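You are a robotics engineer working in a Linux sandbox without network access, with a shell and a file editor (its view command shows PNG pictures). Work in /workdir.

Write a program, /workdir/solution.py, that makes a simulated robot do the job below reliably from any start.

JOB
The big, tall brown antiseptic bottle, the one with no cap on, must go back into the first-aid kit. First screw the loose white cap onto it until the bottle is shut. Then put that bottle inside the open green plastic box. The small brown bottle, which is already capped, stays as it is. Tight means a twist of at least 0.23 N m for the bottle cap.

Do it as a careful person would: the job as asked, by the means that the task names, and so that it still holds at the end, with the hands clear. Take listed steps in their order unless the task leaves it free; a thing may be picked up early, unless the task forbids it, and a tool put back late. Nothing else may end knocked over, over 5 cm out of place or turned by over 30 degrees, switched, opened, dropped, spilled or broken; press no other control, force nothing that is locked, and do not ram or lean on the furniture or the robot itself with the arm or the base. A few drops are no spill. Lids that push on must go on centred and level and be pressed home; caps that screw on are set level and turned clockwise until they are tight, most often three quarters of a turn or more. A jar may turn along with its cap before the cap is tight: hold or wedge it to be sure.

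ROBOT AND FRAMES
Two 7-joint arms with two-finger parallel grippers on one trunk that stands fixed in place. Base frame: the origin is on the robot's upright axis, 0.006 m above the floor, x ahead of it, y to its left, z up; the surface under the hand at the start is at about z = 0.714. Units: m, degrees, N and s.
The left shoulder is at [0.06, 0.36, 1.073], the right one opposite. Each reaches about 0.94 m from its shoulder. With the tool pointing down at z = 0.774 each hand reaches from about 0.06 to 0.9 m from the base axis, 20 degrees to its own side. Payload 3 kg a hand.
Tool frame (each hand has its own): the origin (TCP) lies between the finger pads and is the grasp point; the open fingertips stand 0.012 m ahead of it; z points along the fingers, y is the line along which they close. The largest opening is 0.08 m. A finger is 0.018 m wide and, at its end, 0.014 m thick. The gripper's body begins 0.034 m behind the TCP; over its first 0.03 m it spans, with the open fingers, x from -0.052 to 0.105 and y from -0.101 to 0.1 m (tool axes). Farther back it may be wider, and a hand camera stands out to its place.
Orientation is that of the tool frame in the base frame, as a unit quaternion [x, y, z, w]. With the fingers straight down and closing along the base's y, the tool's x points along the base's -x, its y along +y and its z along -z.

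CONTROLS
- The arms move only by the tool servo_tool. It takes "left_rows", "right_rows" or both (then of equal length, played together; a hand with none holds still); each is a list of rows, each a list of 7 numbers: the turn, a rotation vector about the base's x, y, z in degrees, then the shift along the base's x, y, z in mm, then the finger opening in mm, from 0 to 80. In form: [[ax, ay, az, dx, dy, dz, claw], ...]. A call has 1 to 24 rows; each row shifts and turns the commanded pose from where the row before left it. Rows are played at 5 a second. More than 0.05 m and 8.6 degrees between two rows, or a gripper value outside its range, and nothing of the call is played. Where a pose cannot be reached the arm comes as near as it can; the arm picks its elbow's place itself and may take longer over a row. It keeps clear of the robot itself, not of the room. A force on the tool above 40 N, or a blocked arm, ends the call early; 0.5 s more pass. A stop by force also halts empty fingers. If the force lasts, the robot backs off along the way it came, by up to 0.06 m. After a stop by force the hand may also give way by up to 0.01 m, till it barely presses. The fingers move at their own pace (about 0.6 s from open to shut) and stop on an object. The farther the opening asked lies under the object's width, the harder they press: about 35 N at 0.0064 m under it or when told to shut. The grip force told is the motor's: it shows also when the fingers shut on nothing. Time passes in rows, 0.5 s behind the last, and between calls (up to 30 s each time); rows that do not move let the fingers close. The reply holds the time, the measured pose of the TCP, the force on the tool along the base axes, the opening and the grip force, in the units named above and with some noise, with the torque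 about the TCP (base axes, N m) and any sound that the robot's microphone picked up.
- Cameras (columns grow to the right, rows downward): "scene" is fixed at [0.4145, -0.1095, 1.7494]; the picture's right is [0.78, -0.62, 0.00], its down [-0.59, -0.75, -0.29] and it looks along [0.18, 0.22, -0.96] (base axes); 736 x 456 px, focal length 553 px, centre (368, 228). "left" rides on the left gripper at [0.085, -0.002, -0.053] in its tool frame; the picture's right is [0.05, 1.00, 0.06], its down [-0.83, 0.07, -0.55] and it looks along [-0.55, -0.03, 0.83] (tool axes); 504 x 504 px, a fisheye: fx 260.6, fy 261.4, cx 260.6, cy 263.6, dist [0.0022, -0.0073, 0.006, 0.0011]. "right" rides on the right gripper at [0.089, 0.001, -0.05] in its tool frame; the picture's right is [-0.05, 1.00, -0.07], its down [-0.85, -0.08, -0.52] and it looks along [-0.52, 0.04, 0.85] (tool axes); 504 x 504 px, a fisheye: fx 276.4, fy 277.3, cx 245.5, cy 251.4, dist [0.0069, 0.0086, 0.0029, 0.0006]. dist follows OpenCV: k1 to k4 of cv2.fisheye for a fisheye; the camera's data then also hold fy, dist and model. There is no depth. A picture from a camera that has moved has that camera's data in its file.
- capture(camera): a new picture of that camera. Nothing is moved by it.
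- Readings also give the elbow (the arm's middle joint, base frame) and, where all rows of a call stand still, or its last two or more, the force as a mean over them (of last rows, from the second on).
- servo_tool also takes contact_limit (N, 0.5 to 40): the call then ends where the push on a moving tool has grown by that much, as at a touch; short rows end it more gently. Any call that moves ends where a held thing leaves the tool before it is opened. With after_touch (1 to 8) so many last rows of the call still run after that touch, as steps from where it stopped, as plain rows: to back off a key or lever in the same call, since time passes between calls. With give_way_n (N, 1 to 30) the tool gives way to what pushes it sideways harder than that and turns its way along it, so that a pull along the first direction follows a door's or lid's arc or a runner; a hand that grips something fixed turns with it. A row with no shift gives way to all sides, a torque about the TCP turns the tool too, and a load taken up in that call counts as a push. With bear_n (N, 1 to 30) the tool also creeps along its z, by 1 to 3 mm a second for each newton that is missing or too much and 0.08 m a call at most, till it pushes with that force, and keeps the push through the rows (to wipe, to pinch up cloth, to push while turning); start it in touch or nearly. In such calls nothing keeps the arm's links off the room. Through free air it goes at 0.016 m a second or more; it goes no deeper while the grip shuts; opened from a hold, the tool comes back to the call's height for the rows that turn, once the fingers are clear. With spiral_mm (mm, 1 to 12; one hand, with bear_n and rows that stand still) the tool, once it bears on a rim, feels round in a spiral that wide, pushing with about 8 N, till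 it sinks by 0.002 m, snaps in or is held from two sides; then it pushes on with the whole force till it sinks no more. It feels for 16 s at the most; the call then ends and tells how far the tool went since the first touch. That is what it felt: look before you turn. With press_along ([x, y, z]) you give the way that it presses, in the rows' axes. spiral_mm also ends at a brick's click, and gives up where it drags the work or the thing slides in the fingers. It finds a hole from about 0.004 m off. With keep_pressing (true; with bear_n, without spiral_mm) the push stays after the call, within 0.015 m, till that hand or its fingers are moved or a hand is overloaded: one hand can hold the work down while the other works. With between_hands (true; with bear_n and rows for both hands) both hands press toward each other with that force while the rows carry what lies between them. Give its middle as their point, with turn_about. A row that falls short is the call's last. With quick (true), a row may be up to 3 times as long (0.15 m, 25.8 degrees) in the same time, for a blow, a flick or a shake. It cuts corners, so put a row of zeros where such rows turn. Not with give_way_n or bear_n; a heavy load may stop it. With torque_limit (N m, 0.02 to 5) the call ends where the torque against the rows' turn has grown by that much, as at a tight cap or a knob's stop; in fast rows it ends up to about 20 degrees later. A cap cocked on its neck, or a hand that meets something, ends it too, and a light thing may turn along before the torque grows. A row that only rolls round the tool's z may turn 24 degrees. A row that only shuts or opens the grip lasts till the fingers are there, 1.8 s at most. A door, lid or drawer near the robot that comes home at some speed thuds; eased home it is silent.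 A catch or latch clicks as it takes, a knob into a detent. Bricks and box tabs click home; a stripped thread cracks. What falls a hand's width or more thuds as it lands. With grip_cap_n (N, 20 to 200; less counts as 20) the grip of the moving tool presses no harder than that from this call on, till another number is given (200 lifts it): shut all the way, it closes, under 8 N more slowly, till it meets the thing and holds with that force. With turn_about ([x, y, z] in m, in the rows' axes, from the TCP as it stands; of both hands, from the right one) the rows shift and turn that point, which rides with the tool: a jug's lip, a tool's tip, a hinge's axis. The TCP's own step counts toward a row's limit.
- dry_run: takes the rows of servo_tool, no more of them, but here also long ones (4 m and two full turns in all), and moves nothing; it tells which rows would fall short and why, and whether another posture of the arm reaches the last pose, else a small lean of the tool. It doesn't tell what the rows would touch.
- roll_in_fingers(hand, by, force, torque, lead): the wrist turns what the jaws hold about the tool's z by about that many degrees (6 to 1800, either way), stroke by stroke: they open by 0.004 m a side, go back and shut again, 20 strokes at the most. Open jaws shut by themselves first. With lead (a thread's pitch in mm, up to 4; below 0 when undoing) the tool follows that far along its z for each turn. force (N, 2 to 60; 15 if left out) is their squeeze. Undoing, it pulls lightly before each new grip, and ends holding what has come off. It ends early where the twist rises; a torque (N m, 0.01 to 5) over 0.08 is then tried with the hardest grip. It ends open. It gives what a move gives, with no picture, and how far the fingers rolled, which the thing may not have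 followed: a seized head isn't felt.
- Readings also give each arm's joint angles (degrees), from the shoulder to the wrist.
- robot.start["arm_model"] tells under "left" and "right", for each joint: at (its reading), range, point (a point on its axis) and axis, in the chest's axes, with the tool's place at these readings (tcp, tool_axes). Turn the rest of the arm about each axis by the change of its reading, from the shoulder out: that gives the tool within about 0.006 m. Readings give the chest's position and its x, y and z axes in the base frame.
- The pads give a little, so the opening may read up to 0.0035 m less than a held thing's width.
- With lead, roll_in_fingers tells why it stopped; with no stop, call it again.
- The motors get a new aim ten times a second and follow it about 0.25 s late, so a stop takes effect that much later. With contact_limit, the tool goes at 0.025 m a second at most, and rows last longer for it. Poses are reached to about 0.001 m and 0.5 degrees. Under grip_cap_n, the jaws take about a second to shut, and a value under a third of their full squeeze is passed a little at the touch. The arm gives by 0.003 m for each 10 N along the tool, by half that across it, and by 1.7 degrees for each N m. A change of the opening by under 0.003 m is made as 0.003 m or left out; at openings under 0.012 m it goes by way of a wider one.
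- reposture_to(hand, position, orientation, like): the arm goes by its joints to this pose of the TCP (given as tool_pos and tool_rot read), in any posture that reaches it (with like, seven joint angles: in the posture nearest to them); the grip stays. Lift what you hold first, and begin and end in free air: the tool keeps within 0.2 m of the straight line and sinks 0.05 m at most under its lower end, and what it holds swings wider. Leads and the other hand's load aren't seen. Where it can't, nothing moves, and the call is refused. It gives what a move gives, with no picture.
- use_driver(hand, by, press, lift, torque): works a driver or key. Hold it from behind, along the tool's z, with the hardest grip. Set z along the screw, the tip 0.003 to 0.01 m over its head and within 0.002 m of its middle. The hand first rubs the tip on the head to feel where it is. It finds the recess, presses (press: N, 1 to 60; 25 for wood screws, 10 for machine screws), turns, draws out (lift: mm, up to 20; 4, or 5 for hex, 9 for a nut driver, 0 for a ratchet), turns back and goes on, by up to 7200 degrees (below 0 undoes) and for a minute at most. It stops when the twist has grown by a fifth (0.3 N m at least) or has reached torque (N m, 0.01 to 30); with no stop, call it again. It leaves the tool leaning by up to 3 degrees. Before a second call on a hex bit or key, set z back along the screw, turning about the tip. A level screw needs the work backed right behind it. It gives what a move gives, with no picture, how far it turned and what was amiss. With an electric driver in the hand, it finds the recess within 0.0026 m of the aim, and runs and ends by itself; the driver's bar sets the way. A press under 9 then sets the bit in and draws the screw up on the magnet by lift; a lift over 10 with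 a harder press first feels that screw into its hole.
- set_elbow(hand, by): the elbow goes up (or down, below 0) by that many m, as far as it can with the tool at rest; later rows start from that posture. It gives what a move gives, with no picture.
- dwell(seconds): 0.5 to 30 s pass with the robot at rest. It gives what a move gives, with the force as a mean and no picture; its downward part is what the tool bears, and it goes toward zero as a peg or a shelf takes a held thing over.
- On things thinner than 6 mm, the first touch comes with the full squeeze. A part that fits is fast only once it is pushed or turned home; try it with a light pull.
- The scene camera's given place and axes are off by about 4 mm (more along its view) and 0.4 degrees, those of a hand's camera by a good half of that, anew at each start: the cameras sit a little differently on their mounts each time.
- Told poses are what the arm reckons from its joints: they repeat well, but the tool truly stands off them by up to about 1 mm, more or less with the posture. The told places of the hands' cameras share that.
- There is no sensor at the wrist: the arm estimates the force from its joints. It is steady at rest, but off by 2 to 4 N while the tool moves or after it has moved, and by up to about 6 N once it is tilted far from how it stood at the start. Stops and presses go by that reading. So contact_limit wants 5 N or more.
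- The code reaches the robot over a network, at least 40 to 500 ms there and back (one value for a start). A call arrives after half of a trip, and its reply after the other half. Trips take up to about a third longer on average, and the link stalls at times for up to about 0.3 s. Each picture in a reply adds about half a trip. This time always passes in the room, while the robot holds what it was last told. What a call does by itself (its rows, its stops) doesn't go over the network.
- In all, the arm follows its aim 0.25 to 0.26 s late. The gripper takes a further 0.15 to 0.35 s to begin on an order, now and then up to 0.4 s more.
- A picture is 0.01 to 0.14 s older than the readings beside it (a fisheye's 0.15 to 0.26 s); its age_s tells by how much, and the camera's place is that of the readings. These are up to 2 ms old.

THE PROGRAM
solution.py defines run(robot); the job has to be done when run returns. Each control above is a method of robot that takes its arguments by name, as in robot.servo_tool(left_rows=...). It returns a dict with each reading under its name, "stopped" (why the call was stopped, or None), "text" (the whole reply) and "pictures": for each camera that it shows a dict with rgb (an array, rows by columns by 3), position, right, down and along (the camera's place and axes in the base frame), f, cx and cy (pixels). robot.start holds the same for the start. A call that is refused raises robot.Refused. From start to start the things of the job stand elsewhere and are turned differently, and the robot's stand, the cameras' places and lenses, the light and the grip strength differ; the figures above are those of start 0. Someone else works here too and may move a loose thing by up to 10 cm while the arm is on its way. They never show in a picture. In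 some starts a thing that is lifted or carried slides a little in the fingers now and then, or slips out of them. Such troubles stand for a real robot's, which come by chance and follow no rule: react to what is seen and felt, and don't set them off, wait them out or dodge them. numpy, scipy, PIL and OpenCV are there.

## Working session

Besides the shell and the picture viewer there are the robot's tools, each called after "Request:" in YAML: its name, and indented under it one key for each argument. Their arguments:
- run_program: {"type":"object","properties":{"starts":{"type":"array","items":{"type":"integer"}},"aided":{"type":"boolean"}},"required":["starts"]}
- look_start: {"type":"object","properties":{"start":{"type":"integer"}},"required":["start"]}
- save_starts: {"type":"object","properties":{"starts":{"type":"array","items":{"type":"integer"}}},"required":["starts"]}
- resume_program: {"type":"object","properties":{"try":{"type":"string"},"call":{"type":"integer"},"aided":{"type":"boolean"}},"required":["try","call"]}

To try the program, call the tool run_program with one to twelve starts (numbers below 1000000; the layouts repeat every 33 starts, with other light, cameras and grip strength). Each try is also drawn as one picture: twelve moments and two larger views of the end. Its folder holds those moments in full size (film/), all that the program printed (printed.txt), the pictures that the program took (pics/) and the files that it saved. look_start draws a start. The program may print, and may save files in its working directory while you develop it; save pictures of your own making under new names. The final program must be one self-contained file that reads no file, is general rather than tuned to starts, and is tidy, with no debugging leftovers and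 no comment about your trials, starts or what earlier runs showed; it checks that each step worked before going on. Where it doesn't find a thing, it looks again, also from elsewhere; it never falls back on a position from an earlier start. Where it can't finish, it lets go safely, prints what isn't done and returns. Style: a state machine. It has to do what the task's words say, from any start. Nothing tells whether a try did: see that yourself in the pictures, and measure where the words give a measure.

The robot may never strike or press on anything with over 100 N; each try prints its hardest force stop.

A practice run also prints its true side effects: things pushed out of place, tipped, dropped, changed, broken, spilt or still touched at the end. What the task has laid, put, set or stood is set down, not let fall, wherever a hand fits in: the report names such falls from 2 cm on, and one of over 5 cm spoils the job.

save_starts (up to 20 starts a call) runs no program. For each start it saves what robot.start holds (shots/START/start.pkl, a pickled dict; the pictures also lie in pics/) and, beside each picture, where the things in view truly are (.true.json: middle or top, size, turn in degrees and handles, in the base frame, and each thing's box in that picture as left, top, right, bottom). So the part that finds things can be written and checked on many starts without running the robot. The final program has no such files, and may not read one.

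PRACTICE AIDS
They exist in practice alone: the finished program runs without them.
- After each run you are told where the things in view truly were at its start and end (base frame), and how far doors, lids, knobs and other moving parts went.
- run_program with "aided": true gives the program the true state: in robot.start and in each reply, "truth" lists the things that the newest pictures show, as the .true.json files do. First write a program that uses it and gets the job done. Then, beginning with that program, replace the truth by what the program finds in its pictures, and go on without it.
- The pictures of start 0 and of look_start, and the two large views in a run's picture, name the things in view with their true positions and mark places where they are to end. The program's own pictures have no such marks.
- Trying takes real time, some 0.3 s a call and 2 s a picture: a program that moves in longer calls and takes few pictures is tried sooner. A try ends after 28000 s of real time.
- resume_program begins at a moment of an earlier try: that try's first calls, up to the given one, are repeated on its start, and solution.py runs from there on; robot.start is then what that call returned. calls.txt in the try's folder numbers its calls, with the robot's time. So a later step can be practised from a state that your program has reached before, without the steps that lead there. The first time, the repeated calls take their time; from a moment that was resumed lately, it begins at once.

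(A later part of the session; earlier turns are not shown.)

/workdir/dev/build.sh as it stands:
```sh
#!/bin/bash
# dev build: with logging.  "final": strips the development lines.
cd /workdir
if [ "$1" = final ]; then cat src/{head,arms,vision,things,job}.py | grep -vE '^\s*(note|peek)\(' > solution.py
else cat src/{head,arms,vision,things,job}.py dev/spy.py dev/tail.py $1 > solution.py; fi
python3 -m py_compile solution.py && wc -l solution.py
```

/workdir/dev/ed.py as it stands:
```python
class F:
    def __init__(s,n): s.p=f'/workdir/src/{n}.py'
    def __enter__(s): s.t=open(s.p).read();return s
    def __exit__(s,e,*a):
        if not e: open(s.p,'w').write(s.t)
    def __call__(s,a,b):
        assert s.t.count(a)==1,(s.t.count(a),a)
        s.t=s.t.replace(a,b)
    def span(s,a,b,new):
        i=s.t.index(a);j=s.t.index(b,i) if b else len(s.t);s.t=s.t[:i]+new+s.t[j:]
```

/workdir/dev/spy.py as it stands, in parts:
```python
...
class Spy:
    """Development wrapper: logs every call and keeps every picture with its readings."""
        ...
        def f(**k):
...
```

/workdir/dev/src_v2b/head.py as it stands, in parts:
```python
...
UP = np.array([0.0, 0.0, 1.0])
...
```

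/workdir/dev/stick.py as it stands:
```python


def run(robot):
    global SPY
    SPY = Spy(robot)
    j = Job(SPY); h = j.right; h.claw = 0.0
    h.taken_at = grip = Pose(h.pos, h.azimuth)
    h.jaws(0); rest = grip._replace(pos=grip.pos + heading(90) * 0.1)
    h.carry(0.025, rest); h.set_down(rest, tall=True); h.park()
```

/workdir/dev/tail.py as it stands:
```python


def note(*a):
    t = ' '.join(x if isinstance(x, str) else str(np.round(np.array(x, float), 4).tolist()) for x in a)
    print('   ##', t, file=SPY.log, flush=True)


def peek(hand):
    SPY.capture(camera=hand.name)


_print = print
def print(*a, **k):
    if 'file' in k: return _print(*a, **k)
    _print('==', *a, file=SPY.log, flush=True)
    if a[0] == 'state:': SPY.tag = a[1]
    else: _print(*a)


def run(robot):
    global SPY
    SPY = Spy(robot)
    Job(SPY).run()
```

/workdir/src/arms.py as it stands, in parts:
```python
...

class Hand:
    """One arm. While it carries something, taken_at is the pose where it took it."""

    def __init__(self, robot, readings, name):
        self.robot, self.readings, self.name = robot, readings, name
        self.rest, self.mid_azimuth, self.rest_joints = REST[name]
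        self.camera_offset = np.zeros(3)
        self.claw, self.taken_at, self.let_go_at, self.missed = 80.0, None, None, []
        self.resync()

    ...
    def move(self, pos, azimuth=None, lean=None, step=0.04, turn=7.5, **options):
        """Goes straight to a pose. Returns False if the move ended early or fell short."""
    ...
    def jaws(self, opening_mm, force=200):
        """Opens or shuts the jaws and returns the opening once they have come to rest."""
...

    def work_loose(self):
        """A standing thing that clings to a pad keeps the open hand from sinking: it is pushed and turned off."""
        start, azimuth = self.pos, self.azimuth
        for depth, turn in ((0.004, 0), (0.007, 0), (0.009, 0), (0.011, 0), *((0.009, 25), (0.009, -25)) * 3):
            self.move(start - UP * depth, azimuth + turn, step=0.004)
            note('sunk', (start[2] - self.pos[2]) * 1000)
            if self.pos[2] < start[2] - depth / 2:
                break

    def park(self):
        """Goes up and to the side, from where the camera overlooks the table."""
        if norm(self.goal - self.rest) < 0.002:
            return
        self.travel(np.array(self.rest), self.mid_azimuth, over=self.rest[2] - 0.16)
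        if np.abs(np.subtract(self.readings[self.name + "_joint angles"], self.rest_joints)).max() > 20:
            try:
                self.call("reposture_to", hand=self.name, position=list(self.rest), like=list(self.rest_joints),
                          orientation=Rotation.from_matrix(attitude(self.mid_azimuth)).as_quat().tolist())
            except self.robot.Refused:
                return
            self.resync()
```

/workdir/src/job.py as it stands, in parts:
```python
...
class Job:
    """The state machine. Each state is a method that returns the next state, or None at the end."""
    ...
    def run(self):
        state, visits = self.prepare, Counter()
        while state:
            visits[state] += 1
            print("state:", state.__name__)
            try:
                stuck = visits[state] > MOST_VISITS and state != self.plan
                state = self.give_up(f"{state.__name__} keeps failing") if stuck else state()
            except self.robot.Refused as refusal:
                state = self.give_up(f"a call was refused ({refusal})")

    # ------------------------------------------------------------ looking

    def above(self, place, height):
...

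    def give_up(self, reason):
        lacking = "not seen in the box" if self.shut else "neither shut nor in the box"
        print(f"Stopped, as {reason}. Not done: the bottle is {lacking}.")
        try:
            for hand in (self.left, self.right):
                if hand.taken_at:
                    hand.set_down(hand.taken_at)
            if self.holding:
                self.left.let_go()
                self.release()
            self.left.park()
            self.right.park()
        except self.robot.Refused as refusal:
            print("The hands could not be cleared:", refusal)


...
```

```bash
cd /workdir && grep -v dwell runs/031_start2009/log.txt | sed 's/ q \[[^]]*\]//' | cut -c1-200
```

```text
1 432.7 servo r {'grip_ca': 200} [0.4505, -0.1969, 0.8564] F [-0.2, -0.2, 1.1] Tz 0.15 0.17 w 0.023 35.1 
2 434.6 servo r {} [0.4504, -0.197, 0.8809] F [-0.6, 1.2, -2.2] Tz -0.14 0.17 w 0.0229 35.6 
3 438.1 servo r {} [0.4502, -0.0972, 0.8806] F [0.2, 0.3, -1.2] Tz 0.0 0.21 w 0.0229 36.1 
4 439.1 servo r {} [0.4503, -0.0971, 0.8808] F [0.4, 0.3, -1.1] Tz 0.0 0.2 w 0.0229 35.6 
5 442.8 servo r {'contact': 8} [0.4504, -0.097, 0.8564] F [-1.1, -1.6, 4.0] Tz 0.22 0.19 w 0.0229 35.0 
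6 444.3 servo r {'grip_ca': 200} [0.4504, -0.097, 0.8559] F [-1.7, -1.6, 5.2] Tz 0.22 0.21 w 0.0469 0.0 
7 445.3 servo r {} [0.4511, -0.0966, 0.8557] F [-1.7, -1.9, 12.0] Tz 0.22 0.21 w 0.047 0.3 
   ## sunk 0.2
8 446.4 servo r {} [0.4514, -0.0962, 0.8556] F [-1.4, -2.4, 18.9] Tz 0.11 0.19 w 0.0471 0.6 
   ## sunk 0.3
9 447.4 servo r {} [0.4517, -0.0957, 0.8558] F [-2.3, -3.1, 21.6] Tz 0.11 0.2 w 0.0471 0.7 
   ## sunk 0.1
10 448.6 servo r {} [0.4514, -0.0952, 0.8557] F [-2.3, -3.2, 25.3] Tz 0.16 0.2 w 0.0472 1.0 
   ## sunk 0.2
11 450.2 servo r {} [0.4509, -0.0941, 0.8556] F [0.4, 1.3, 22.3] Tz 0.03 0.23 w 0.0471 0.7 
   ## sunk 0.3
12 452.5 servo r {} [0.4508, -0.0958, 0.8563] F [-2.1, -3.7, 25.6] Tz 0.04 0.25 w 0.0471 0.5 
   ## sunk -0.4
13 454.8 servo r {} [0.4512, -0.0939, 0.8568] F [-2.5, 2.4, 23.8] Tz -0.11 0.26 w 0.0471 0.7 
   ## sunk -0.9
14 457.1 servo r {} [0.4506, -0.0955, 0.8565] F [-4.8, -4.3, 25.6] Tz 0.29 0.25 w 0.0474 1.6 
   ## sunk -0.6
15 459.4 servo r {} [0.4505, -0.0943, 0.8566] F [-5.1, 0.3, 26.0] Tz -0.05 0.21 w 0.0476 2.3 
   ## sunk -0.7
16 461.8 servo r {} [0.4507, -0.0945, 0.8563] F [-5.4, 0.8, 25.0] Tz 0.11 0.22 w 0.0475 2.2 
   ## sunk -0.4
17 463.4 servo r {} [0.4506, -0.0973, 0.9063] F [1.0, 0.7, -1.9] Tz -0.18 0.25 w 0.0469 0.0 
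18 464.7 servo r {} [0.4501, -0.0972, 0.9596] F [-0.1, -0.5, -1.4] Tz -0.1 0.17 w 0.0799 0.0 
19 467.4 servo r {} [0.5592, -0.3601, 1.1192] F [-0.8, 0.6, 0.1] Tz 0.02 0.17 w 0.0799 0.0 
20 469.1 repos r {} [0.5603, -0.3595, 1.1196] F [-0.3, 1.1, -0.5] Tz -0.02 0.23 w 0.0799 0.1 
```

```bash
cd /workdir && cat > dev/stick2.py <<'P'


def run(robot):
    global SPY
    SPY = Spy(robot)
    j = Job(SPY); h = j.right; h.claw = 33.0; p = h.goal.copy(); az = h.azimuth
    rng = np.random.default_rng(SEED)
    for k in range(N):
        turn, dz, lean = trial(k, rng)
        q = p + UP * dz
        h.move(q, az + turn, lean)
        h.jaws(0, 20); h.jaws(33); z = h.pos[2]
        h.move(q - UP * 0.004)
        note('trial', k, turn, dz * 1000, lean, (z - h.pos[2]) * 1000)
        if z - h.pos[2] < 0.0015:
            print('stuck at', k, turn, dz, lean); return
    print('never stuck')
SEED, N = 1, 90
def trial(k, rng): return rng.uniform(-25, 25), rng.uniform(-0.001, 0.001), 0
P
dev/build.sh dev/stick2.py
```

```text
1322 solution.py
```

Request:
resume_program:
  try: "024_start2009"
  call: 259

```text
start 2009: the program ran to its end; ended at 629 s after 140 calls; force stops 0; side effects: antiseptic big/cap is still touched; picture: runs/032_start2009/film.png
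truly, at the start (base frame, m): antiseptic bottle middle [0.45, -0.289, 0.795], turned 113.0 degrees; first-aid box middle [0.847, -0.026, 0.766], turned -92.0 degrees; bottle cap middle [0.596, 0.026, 0.74], turned -106.0 degrees; tablet strip middle [0.738, 0.095, 0.732], turned 2.0 degrees; bottle cap middle [0.767, 0.021, 0.744], turned -2.0 degrees; antiseptic bottle middle [0.765, -0.022, 0.745], turned -2.0 degrees; plaster pack middle [0.704, -0.137, 0.734], turned -121.0 degrees; short tablet strip middle [0.788, 0.034, 0.748], turned 88.0 degrees; tablet strip middle [0.712, -0.143, 0.742], turned -121.0 degrees; tape spool middle [0.798, 0.116, 0.741], turned 88.0 degrees; cut tablet strip middle [0.799, 0.006, 0.735], turned -92.0 degrees; cotton wool wad middle [0.814, 0.066, 0.738]
truly, at the end (base frame, m): antiseptic bottle middle [0.455, -0.194, 0.795], turned 88.0 degrees; first-aid box middle [0.847, -0.026, 0.766], turned -92.0 degrees; bottle cap middle [0.455, -0.194, 0.854], turned -106.0 degrees; plaster pack middle [0.704, -0.137, 0.734], turned -121.0 degrees; tablet strip middle [0.712, -0.143, 0.742], turned -121.0 degrees; antiseptic bottle middle [0.765, -0.022, 0.745], turned -2.0 degrees; ointment tube middle [0.818, -0.158, 0.734], turned 4.0 degrees; bottle cap middle [0.767, 0.021, 0.744], turned -2.0 degrees; medicine spoon middle [0.815, -0.077, 0.736], turned -90.0 degrees; cut tablet strip middle [0.799, 0.006, 0.735], turned -92.0 degrees; short tablet strip middle [0.788, 0.034, 0.748], turned 88.0 degrees; vitamin strip middle [0.824, -0.038, 0.735], turned -91.0 degrees; tablet strip middle [0.738, 0.095, 0.732], turned 2.0 degrees; crepe bandage middle [0.871, -0.15, 0.751]; empty foil wrapper middle [0.849, -0.057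, 0.738], its own corners [[0.817, -0.049, 0.738], [0.825, -0.079, 0.739], [0.881, -0.064, 0.737], [0.873, -0.034, 0.736]], 100% lying open
stuck at 34 15.252741657250482 0.0009273417456899418 0
```

```bash
cd /workdir && grep "## trial" runs/032_start2009/log.txt | awk '{printf "%.0f/%.1f ", $4,$7}'
```

```text
1/4.3 -18/4.4 -9/3.9 16/4.1 2/4.8 13/4.1 -9/4.3 -10/3.6 -18/4.0 -15/3.9 13/4.9 -1/3.9 23/4.3 2/3.7 -17/4.3 1/4.2 6/3.8 6/4.6 -23/4.1 -2/4.8 7/3.8 5/5.0 17/4.2 1/4.5 -18/3.7 9/4.2 -15/5.0 -15/3.7 18/5.2 19/3.6 -11/3.5 7/4.3 17/3.7 -14/3.8 15/-0.2 
```

```bash
cd /workdir && grep -B4 "state: stow_bottle" runs/023_start2025/log.txt | cut -c1-160; sed -i 's/^SEED, N = .*/SEED, N = 2, 200/; s/^def trial.*/def trial(k, rng): return rng.uniform(-20, 20), rng.uniform(-0.001, 0.001), 40/; s/h = j.right/h = j.left/' dev/stick2.py; dev/build.sh dev/stick2.py
```

```text
264 382.9 servo l {'contact': 12} [0.4503, -0.0784, 0.8437] F [-1.2, 0.3, -0.4] Tz -0.24 -0.07 w 0.053 0.1 q [80, 41, -26, 99, -16, 66, -45] 
265 384.2 servo l {'grip_ca': 200} [0.4503, -0.0785, 0.8438] F [-1.1, 0.2, -0.6] Tz -0.23 -0.08 w 0.0331 0.0 q [80, 41, -26, 99, -16, 66, -45] 
266 385.6 servo l {'grip_ca': 20} [0.4503, -0.0785, 0.8437] F [-1.2, 0.4, -0.5] Tz -0.23 -0.05 w 0.023 19.7 q [80, 41, -26, 99, -16, 66, -45] 
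267 387.0 servo l {'grip_ca': 200} [0.4503, -0.0785, 0.8437] F [-1.4, 0.4, -0.6] Tz -0.23 -0.06 w 0.023 24.5 q [80, 41, -26, 99, -16, 66, -45] 
== state: stow_bottle
1322 solution.py
```

Request:
resume_program:
  try: "023_start2025"
  call: 265

```text
start 2025: the program ran to its end; ended at 1291 s after 800 calls; force stops 0; side effects: the hand isn't clear of antiseptic big; picture: runs/033_start2025/film.png
truly, at the start (base frame, m): antiseptic bottle middle [0.411, -0.164, 0.785], turned 131.0 degrees; first-aid box middle [0.835, 0.087, 0.756], turned -87.0 degrees; bottle cap middle [0.751, 0.127, 0.734], turned 3.0 degrees; tablet strip middle [0.717, 0.199, 0.721], turned 6.0 degrees; short tablet strip middle [0.771, 0.142, 0.737], turned 92.0 degrees; bottle cap middle [0.555, 0.115, 0.729], turned -42.0 degrees; tape spool middle [0.776, 0.224, 0.731], turned -88.0 degrees; antiseptic bottle middle [0.753, 0.084, 0.734], turned 3.0 degrees; cotton wool wad middle [0.794, 0.174, 0.728]; cut tablet strip middle [0.784, 0.115, 0.724], turned -87.0 degrees; eye drop carton middle [0.816, 0.219, 0.733], turned -90.0 degrees; vitamin strip middle [0.813, 0.073, 0.725], turned -87.0 degrees; tablet strip middle [0.708, -0.037, 0.731], turned -107.0 degrees; medicine spoon middle [0.807, 0.034, 0.725], turned -86.0 degrees; empty foil wrapper middle [0.84, 0.056, 0.728], its own corners [[0.807, 0.061, 0.728], [0.817, 0.032, 0.728], [0.872, 0.051, 0.727], [0.862, 0.08, 0.727]], 100% lying open; plaster pack middle [0.699, -0.033, 0.724], turned -107.0 degrees
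truly, at the end (base frame, m): antiseptic bottle middle [0.451, -0.079, 0.785], turned 85.0 degrees; first-aid box middle [0.835, 0.087, 0.756], turned -87.0 degrees; bottle cap middle [0.451, -0.079, 0.844], turned -48.0 degrees; plaster pack middle [0.699, -0.033, 0.724], turned -107.0 degrees; tablet strip middle [0.708, -0.037, 0.731], turned -107.0 degrees; antiseptic bottle middle [0.753, 0.084, 0.734], turned 3.0 degrees; bottle cap middle [0.751, 0.127, 0.734], turned 3.0 degrees; ointment tube middle [0.817, -0.047, 0.724], turned 8.0 degrees; tube cap middle [0.822, -0.086, 0.729], turned 8.0 degrees; medicine spoon middle [0.807, 0.034, 0.725], turned -86.0 degrees; tablet strip middle [0.717, 0.199, 0.721], turned 6.0 degrees; short tablet strip middle [0.771, 0.142, 0.737], turned 92.0 degrees; cut tablet strip middle [0.784, 0.115, 0.724], turned -87.0 degrees; vitamin strip middle [0.813, 0.073, 0.725], turned -87.0 degrees; empty foil wrapper middle [0.84, 0.056, 0.728], its own corners [[0.807, 0.061, 0.728], [0.817, 0.032, 0.728], [0.872, 0.051, 0.727], [0.862, 0.08, 0.727]], 100% lying open; crepe bandage middle [0.868, -0.035, 0.74]
never stuck
```

```bash
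cd /workdir && grep "## trial" runs/033_start2025/log.txt | awk '{printf "%.1f ", $7}'
```

```text
4.6 3.5 4.4 4.3 4.5 3.7 4.3 4.1 4.1 3.4 3.2 3.5 4.4 3.5 4.9 3.7 4.2 3.6 3.8 3.5 4.6 4.2 3.1 3.8 4.2 4.0 4.1 4.3 4.4 4.5 4.0 3.4 3.0 3.8 3.8 3.0 3.6 3.6 4.2 4.4 3.9 4.3 4.7 3.5 3.5 3.5 4.3 3.7 3.1 4.1 4.3 4.4 4.6 4.1 3.4 4.0 3.6 3.3 4.0 4.0 4.4 4.6 4.5 3.5 3.6 3.9 4.0 3.1 4.1 4.7 3.8 4.1 3.7 4.0 3.1 4.2 4.5 3.8 3.6 4.2 4.1 3.3 3.4 4.2 3.7 3.8 3.8 4.3 4.0 3.1 3.5 4.0 3.3 4.2 4.1 3.9 3.8 4.2 3.5 3.9 4.0 4.2 4.3 4.4 3.9 4.0 4.0 4.4 3.6 4.6 4.2 3.0 4.0 4.2 4.1 4.3 3.7 3.8 4.1 4.0 4.0 3.7 3.1 3.3 4.1 2.9 3.4 4.2 4.7 3.0 3.9 3.8 3.6 3.2 4.3 3.3 3.5 4.6 4.0 4.1 3.2 4.4 3.5 4.3 4.3 3.7 3.8 4.7 4.0 4.3 3.7 4.2 3.3 4.5 4.0 4.1 4.0 3.4 4.0 3.6 4.5 3.5 4.1 4.6 4.1 3.0 4.2 4.0 4.8 4.6 3.6 4.6 3.6 4.3 4.3 3.7 3.4 4.1 4.0 4.0 3.4 2.8 4.3 3.6 3.8 4.6 4.0 4.2 3.9 4.2 3.8 4.2 3.9 4.7 3.6 3.7 3.2 4.1 3.7 4.4 
```

```bash
cd /workdir && sed -i 's/^SEED, N = .*/SEED, N = 3, 160/; s/^def trial.*/def trial(k, rng): return rng.uniform(-25, 25), rng.uniform(-0.001, 0.001), LEAN/; s/h = j.left;/global LEAN; h, LEAN = (j.left, 0) if j.left.pos[2] < 1 else (j.right, 15);/' dev/stick2.py; dev/build.sh dev/stick2.py
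```

```text
1322 solution.py
```

Request:
resume_program:
  try: "024_start2009"
  call: 259

```text
start 2009: the program ran to its end; ended at 1347 s after 640 calls; force stops 0; side effects: the hand isn't clear of antiseptic big/cap; picture: runs/034_start2009/film.png
truly, at the start (base frame, m): antiseptic bottle middle [0.45, -0.289, 0.795], turned 113.0 degrees; first-aid box middle [0.847, -0.026, 0.766], turned -92.0 degrees; bottle cap middle [0.596, 0.026, 0.74], turned -106.0 degrees; tablet strip middle [0.738, 0.095, 0.732], turned 2.0 degrees; bottle cap middle [0.767, 0.021, 0.744], turned -2.0 degrees; antiseptic bottle middle [0.765, -0.022, 0.745], turned -2.0 degrees; plaster pack middle [0.704, -0.137, 0.734], turned -121.0 degrees; short tablet strip middle [0.788, 0.034, 0.748], turned 88.0 degrees; tablet strip middle [0.712, -0.143, 0.742], turned -121.0 degrees; tape spool middle [0.798, 0.116, 0.741], turned 88.0 degrees; cut tablet strip middle [0.799, 0.006, 0.735], turned -92.0 degrees; cotton wool wad middle [0.814, 0.066, 0.738]
truly, at the end (base frame, m): antiseptic bottle middle [0.45, -0.197, 0.795], turned 88.0 degrees; first-aid box middle [0.847, -0.026, 0.766], turned -92.0 degrees; bottle cap middle [0.45, -0.197, 0.854], turned -106.0 degrees; plaster pack middle [0.704, -0.137, 0.734], turned -121.0 degrees; tablet strip middle [0.712, -0.143, 0.742], turned -121.0 degrees; antiseptic bottle middle [0.765, -0.022, 0.745], turned -2.0 degrees; tube cap middle [0.821, -0.194, 0.739], turned 4.0 degrees; ointment tube middle [0.818, -0.158, 0.734], turned 4.0 degrees; bottle cap middle [0.767, 0.021, 0.744], turned -2.0 degrees; medicine spoon middle [0.815, -0.077, 0.736], turned -90.0 degrees; cut tablet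 strip middle [0.799, 0.006, 0.735], turned -92.0 degrees; short tablet strip middle [0.788, 0.034, 0.748], turned 88.0 degrees; vitamin strip middle [0.824, -0.038, 0.735], turned -91.0 degrees; tablet strip middle [0.738, 0.095, 0.732], turned 2.0 degrees; crepe bandage middle [0.871, -0.15, 0.751]; empty foil wrapper middle [0.849, -0.057, 0.738], its own corners [[0.817, -0.049, 0.738], [0.825, -0.079, 0.739], [0.881, -0.064, 0.737], [0.873, -0.034, 0.736]], 100% lying open
never stuck
```

Request:
resume_program:
  try: "023_start2025"
  call: 265

```text
start 2025: the program ran to its end; ended at 1127 s after 640 calls; force stops 0; side effects: the hand isn't clear of antiseptic big; picture: runs/035_start2025/film.png
truly, at the start (base frame, m): antiseptic bottle middle [0.411, -0.164, 0.785], turned 131.0 degrees; first-aid box middle [0.835, 0.087, 0.756], turned -87.0 degrees; bottle cap middle [0.751, 0.127, 0.734], turned 3.0 degrees; tablet strip middle [0.717, 0.199, 0.721], turned 6.0 degrees; short tablet strip middle [0.771, 0.142, 0.737], turned 92.0 degrees; bottle cap middle [0.555, 0.115, 0.729], turned -42.0 degrees; tape spool middle [0.776, 0.224, 0.731], turned -88.0 degrees; antiseptic bottle middle [0.753, 0.084, 0.734], turned 3.0 degrees; cotton wool wad middle [0.794, 0.174, 0.728]; cut tablet strip middle [0.784, 0.115, 0.724], turned -87.0 degrees; eye drop carton middle [0.816, 0.219, 0.733], turned -90.0 degrees; vitamin strip middle [0.813, 0.073, 0.725], turned -87.0 degrees; tablet strip middle [0.708, -0.037, 0.731], turned -107.0 degrees; medicine spoon middle [0.807, 0.034, 0.725], turned -86.0 degrees; empty foil wrapper middle [0.84, 0.056, 0.728], its own corners [[0.807, 0.061, 0.728], [0.817, 0.032, 0.728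], [0.872, 0.051, 0.727], [0.862, 0.08, 0.727]], 100% lying open; plaster pack middle [0.699, -0.033, 0.724], turned -107.0 degrees
truly, at the end (base frame, m): antiseptic bottle middle [0.451, -0.079, 0.785], turned 89.0 degrees; first-aid box middle [0.835, 0.087, 0.756], turned -87.0 degrees; bottle cap middle [0.451, -0.079, 0.844], turned -44.0 degrees; plaster pack middle [0.699, -0.033, 0.724], turned -107.0 degrees; tablet strip middle [0.708, -0.037, 0.731], turned -107.0 degrees; antiseptic bottle middle [0.753, 0.084, 0.734], turned 3.0 degrees; bottle cap middle [0.751, 0.127, 0.734], turned 3.0 degrees; ointment tube middle [0.817, -0.047, 0.724], turned 8.0 degrees; tube cap middle [0.822, -0.086, 0.729], turned 8.0 degrees; medicine spoon middle [0.807, 0.034, 0.725], turned -86.0 degrees; tablet strip middle [0.717, 0.199, 0.721], turned 6.0 degrees; short tablet strip middle [0.771, 0.142, 0.737], turned 92.0 degrees; cut tablet strip middle [0.784, 0.115, 0.724], turned -87.0 degrees; vitamin strip middle [0.813, 0.073, 0.725], turned -87.0 degrees; empty foil wrapper middle [0.84, 0.056, 0.728], its own corners [[0.807, 0.061, 0.728], [0.817, 0.032, 0.728], [0.872, 0.051, 0.727], [0.862, 0.08, 0.727]], 100% lying open; crepe bandage middle [0.868, -0.035, 0.74]
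never stuck
```

```bash
cd /workdir && cat > /tmp/e.py <<'P'
exec(open('/workdir/dev/ed.py').read())
with F('arms') as f:
    f.span('    def work_loose(','    def park(','''    def work_loose(self):
        """A standing thing that clings to a pad keeps the open hand from sinking: it is turned until it comes off."""
        start, azimuth = self.pos, self.azimuth
        for turn in (0, *(35, -10, 15, -35) * 6):
            self.move(start - UP * 0.004, azimuth + turn)
            note('sunk', (start[2] - self.pos[2]) * 1000)
            if self.pos[2] < start[2] - 0.0015:
                return
        raise Clinging

''')
    f('''class Hand:
''','''class Clinging(Exception):
    """A hand cannot leave without taking along what it has set down."""


class Hand:
''')
with F('job') as f:
    f('''                state = self.give_up(f"a call was refused ({refusal})")
''','''                state = self.give_up(f"a call was refused ({refusal})")
            except Clinging:
                state = self.report("the bottle clings to an open finger")
''')
    f('''    def give_up(self, reason):
        lacking''','''    def report(self, reason):
        lacking''')
    f('''the bottle is {lacking}.")
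        try:
''','''the bottle is {lacking}.")

    def give_up(self, reason):
        self.report(reason)
        try:
''')
P
python3 /tmp/e.py; dev/build.sh dev/stick.py
```

```text
1322 solution.py
```

Request:
resume_program:
  try: "024_start2009"
  call: 260

```text
start 2009: the program ran to its end; ended at 481 s after 23 calls; force stops 0; side effects: none; picture: runs/036_start2009/film.png
truly, at the start (base frame, m): antiseptic bottle middle [0.45, -0.289, 0.795], turned 113.0 degrees; first-aid box middle [0.847, -0.026, 0.766], turned -92.0 degrees; bottle cap middle [0.596, 0.026, 0.74], turned -106.0 degrees; tablet strip middle [0.738, 0.095, 0.732], turned 2.0 degrees; bottle cap middle [0.767, 0.021, 0.744], turned -2.0 degrees; antiseptic bottle middle [0.765, -0.022, 0.745], turned -2.0 degrees; plaster pack middle [0.704, -0.137, 0.734], turned -121.0 degrees; short tablet strip middle [0.788, 0.034, 0.748], turned 88.0 degrees; tablet strip middle [0.712, -0.143, 0.742], turned -121.0 degrees; tape spool middle [0.798, 0.116, 0.741], turned 88.0 degrees; cut tablet strip middle [0.799, 0.006, 0.735], turned -92.0 degrees; cotton wool wad middle [0.814, 0.066, 0.738]
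truly, at the end (base frame, m): antiseptic bottle middle [0.439, -0.09, 0.795], turned 71.0 degrees; first-aid box middle [0.847, -0.026, 0.766], turned -92.0 degrees; bottle cap middle [0.439, -0.09, 0.854], turned -123.0 degrees
```

```bash
cd /workdir && grep "sunk" runs/036_start2009/log.txt | tr -d '\n'
```

```text
   ## sunk 0.3   ## sunk -0.2   ## sunk -0.2   ## sunk -0.6   ## sunk -0.2   ## sunk -0.2   ## sunk -0.1   ## sunk -0.3   ## sunk -0.3   ## sunk -0.3   ## sunk -0.1   ## sunk -0.4   ## sunk -0.3   ## sunk 4.7
```

```bash
cd /workdir && dev/build.sh final && cp -r src dev/src_v3 && awk 'length>120 {print length": "$0}' solution.py; python3 dev/lint.py | grep -v "unused local"; grep -n "open(\|pickle\|note\|peek\|truth" solution.py; sed -n '/^# -* the job/,/^    def picture/p' solution.py; sed -n '/def stand_bottle/,/def measure_mouth/p' solution.py; tail -32 solution.py
```

```text
1249 solution.py
unused []
self attrs undefined {'_replace'}
# ---------------------------------------------------------------- the job

MOST_VISITS = 12            # of any one state
TABLE_GUESS = 0.72          # only until the cameras have measured it
CLEAR = 0.23                # above the table: here a hand passes over everything, the other hand's hold included
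ELBOW_ROOM = 0.19           # between the standing bottle and a hand that works down at the table
LOWEST = 0.0135             # of the TCP above the table, with the fingers straight down
LOWEST_LEANING = 0.017
SEATED_HEIGHT = 0.140       # of the cap's top when it rests on the thread
TIGHT, TWIST_NOISE = 0.23, 0.04     # N m
CAP_FORCE = 25              # N: enough to turn the cap, and gentle on its thin wall
OVER_RIM = BOX_HEIGHT + 0.028
TIPPING = 45.0              # the azimuth at which the left wrist leans freely both ways
LEFT_SHOULDER = np.array([0.06, 0.36, 1.073])

# Leans and swings of the hand that takes the bottle to the box; a lean lengthens the reach.
CARRYING = ((40, 0), (30, 0), (40, -12), (50, 0), (30, 12), (20, 0), (50, -15))
# The gripper's foremost points, in tool axes.
HULL = np.vstack([lattice([-0.05, 0.05], np.linspace(-0.1, 0.1, 5), [-0.034]).reshape(-1, 3), [0.105, 0, -0.034],
                  [0, 0.04, 0], [0, -0.04, 0]])

# Where pictures are taken. Lookouts: ahead of and outward from the resting poses. The others: swing, offset, height.
LOOKOUTS = ((0.0, 0.0), (-0.12, -0.1), (0.12, -0.05), (0.0, -0.17), (-0.1, 0.06))
CLOSE_ROUND = ((-40, 0.03, 0.10), (40, 0.03, 0.10), (0, 0.0, 0.075))
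HIGH_ROUND = ((-70, 0.055, 0.16), (0, 0.055, 0.16), (70, 0.055, 0.16))


class Job:
    """The state machine. Each state is a method that returns the next state, or None at the end."""

    def __init__(self, robot):
        readings = dict(robot.start)
        self.robot, self.left, self.right = robot, Hand(robot, readings, "left"), Hand(robot, readings, "right")
        self.table, self.views, self.looks = TABLE_GUESS, [], 0
        self.first_views = self.table_top = None
        self.box = self.bottle = self.cap = None
        self.work_spot = self.spare_spot = self.next_stand = self.mouth = self.cap_top = self.berth = self.stow = None
        self.holding = self.shut = False

    def run(self):
        state, visits = self.prepare, Counter()
        while state:
            visits[state] += 1
            print("state:", state.__name__)
            try:
                stuck = visits[state] > MOST_VISITS and state != self.plan
                state = self.give_up(f"{state.__name__} keeps failing") if stuck else state()
            except self.robot.Refused as refusal:
                state = self.give_up(f"a call was refused ({refusal})")
            except Clinging:
                state = self.report("the bottle clings to an open finger")

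    # ------------------------------------------------------------ looking

    def above(self, place, height):
        return np.array([place[0], place[1], self.table + height])

    def picture(self, camera):
    def stand_bottle(self):
        """Stands the bottle on its next place with a narrow side toward the right hand."""
        disc, height, width = self.bottle_top()
        top, yaw = self.bottle.origin + UP * height, self.bottle.yaw
        start, end = top - UP * 0.009, self.above(self.next_stand, height - 0.009)
        move = self.choose_move(start, end, (yaw, yaw + 180), wrap(90 - yaw, 180))
        if not move:
            return self.give_up("the bottle is out of reach")
        hand, grip, rest = move
        detour = grip._replace(pos=np.array([end[0], *start[1:]]))
        way = max([rest], [detour, rest], key=lambda way: min(0.06, nearest_pass([grip, *way], self.cap.origin)))
        self.approach(hand, grip)
        seen = sight(self.look(hand), disc, top)
        unmoved = apart(seen.origin, top) < 0.005 if seen else grip.lean > 0
        if unmoved and hand.pick_up(grip, width):
            hand.set_down(rest if hand.carry(0.025, *way) else grip, tall=True)
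            self.bottle.origin = hand.let_go_at
        return self.check_bottle

    def hold_bottle(self):
        """The right hand takes the bottle's body from the side, its camera underneath, while the left one watches."""
        def comes_to(pose):
            hand.move(*pose)
            seen = sight(self.look(self.left), MOUTH, foot + UP * BOTTLE_HEIGHT)
            return seen and apart(seen.origin, foot) < 0.006

        hand, foot = self.right, self.bottle.origin
        azimuth = 270 + wrap(self.bottle.yaw - 90, 180)
        grip = Pose(foot + heading(azimuth) * 0.014 + UP * 0.078, azimuth, -60)
        beside = grip.backed(0.07)
        self.make_way(self.left).travel(self.above(foot, CLEAR), self.left.mid_azimuth, over=self.table + CLEAR)
        if not (comes_to(beside.raised(0.1)) and comes_to(beside) and hand.pick_up(grip, BODY_WIDTH)):
            hand.park()
            return self.check_bottle
        hand.move(*grip.raised(0.002))
        hand.move(*grip.raised(-0.0015))
        hand.taken_at, self.holding = None, True
        return self.measure_mouth

    def measure_mouth(self):
        hand.move(hand.goal - heading(hand.azimuth) * 0.1 + UP * 0.05)
        if seen and apart(seen.origin, self.berth) < 0.03:
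            return self.finish
        self.overview()
        return self.find_bottle

    def finish(self):
        self.left.park()
        self.right.park()
        print("Done: the bottle is shut and in the box.")

    def report(self, reason):
        lacking = "not seen in the box" if self.shut else "neither shut nor in the box"
        print(f"Stopped, as {reason}. Not done: the bottle is {lacking}.")

    def give_up(self, reason):
        self.report(reason)
        try:
            for hand in (self.left, self.right):
                if hand.taken_at:
                    hand.set_down(hand.taken_at)
            if self.holding:
                self.left.let_go()
                self.release()
            self.left.park()
            self.right.park()
        except self.robot.Refused as refusal:
            print("The hands could not be cleared:", refusal)


def run(robot):
    Job(robot).run()
```

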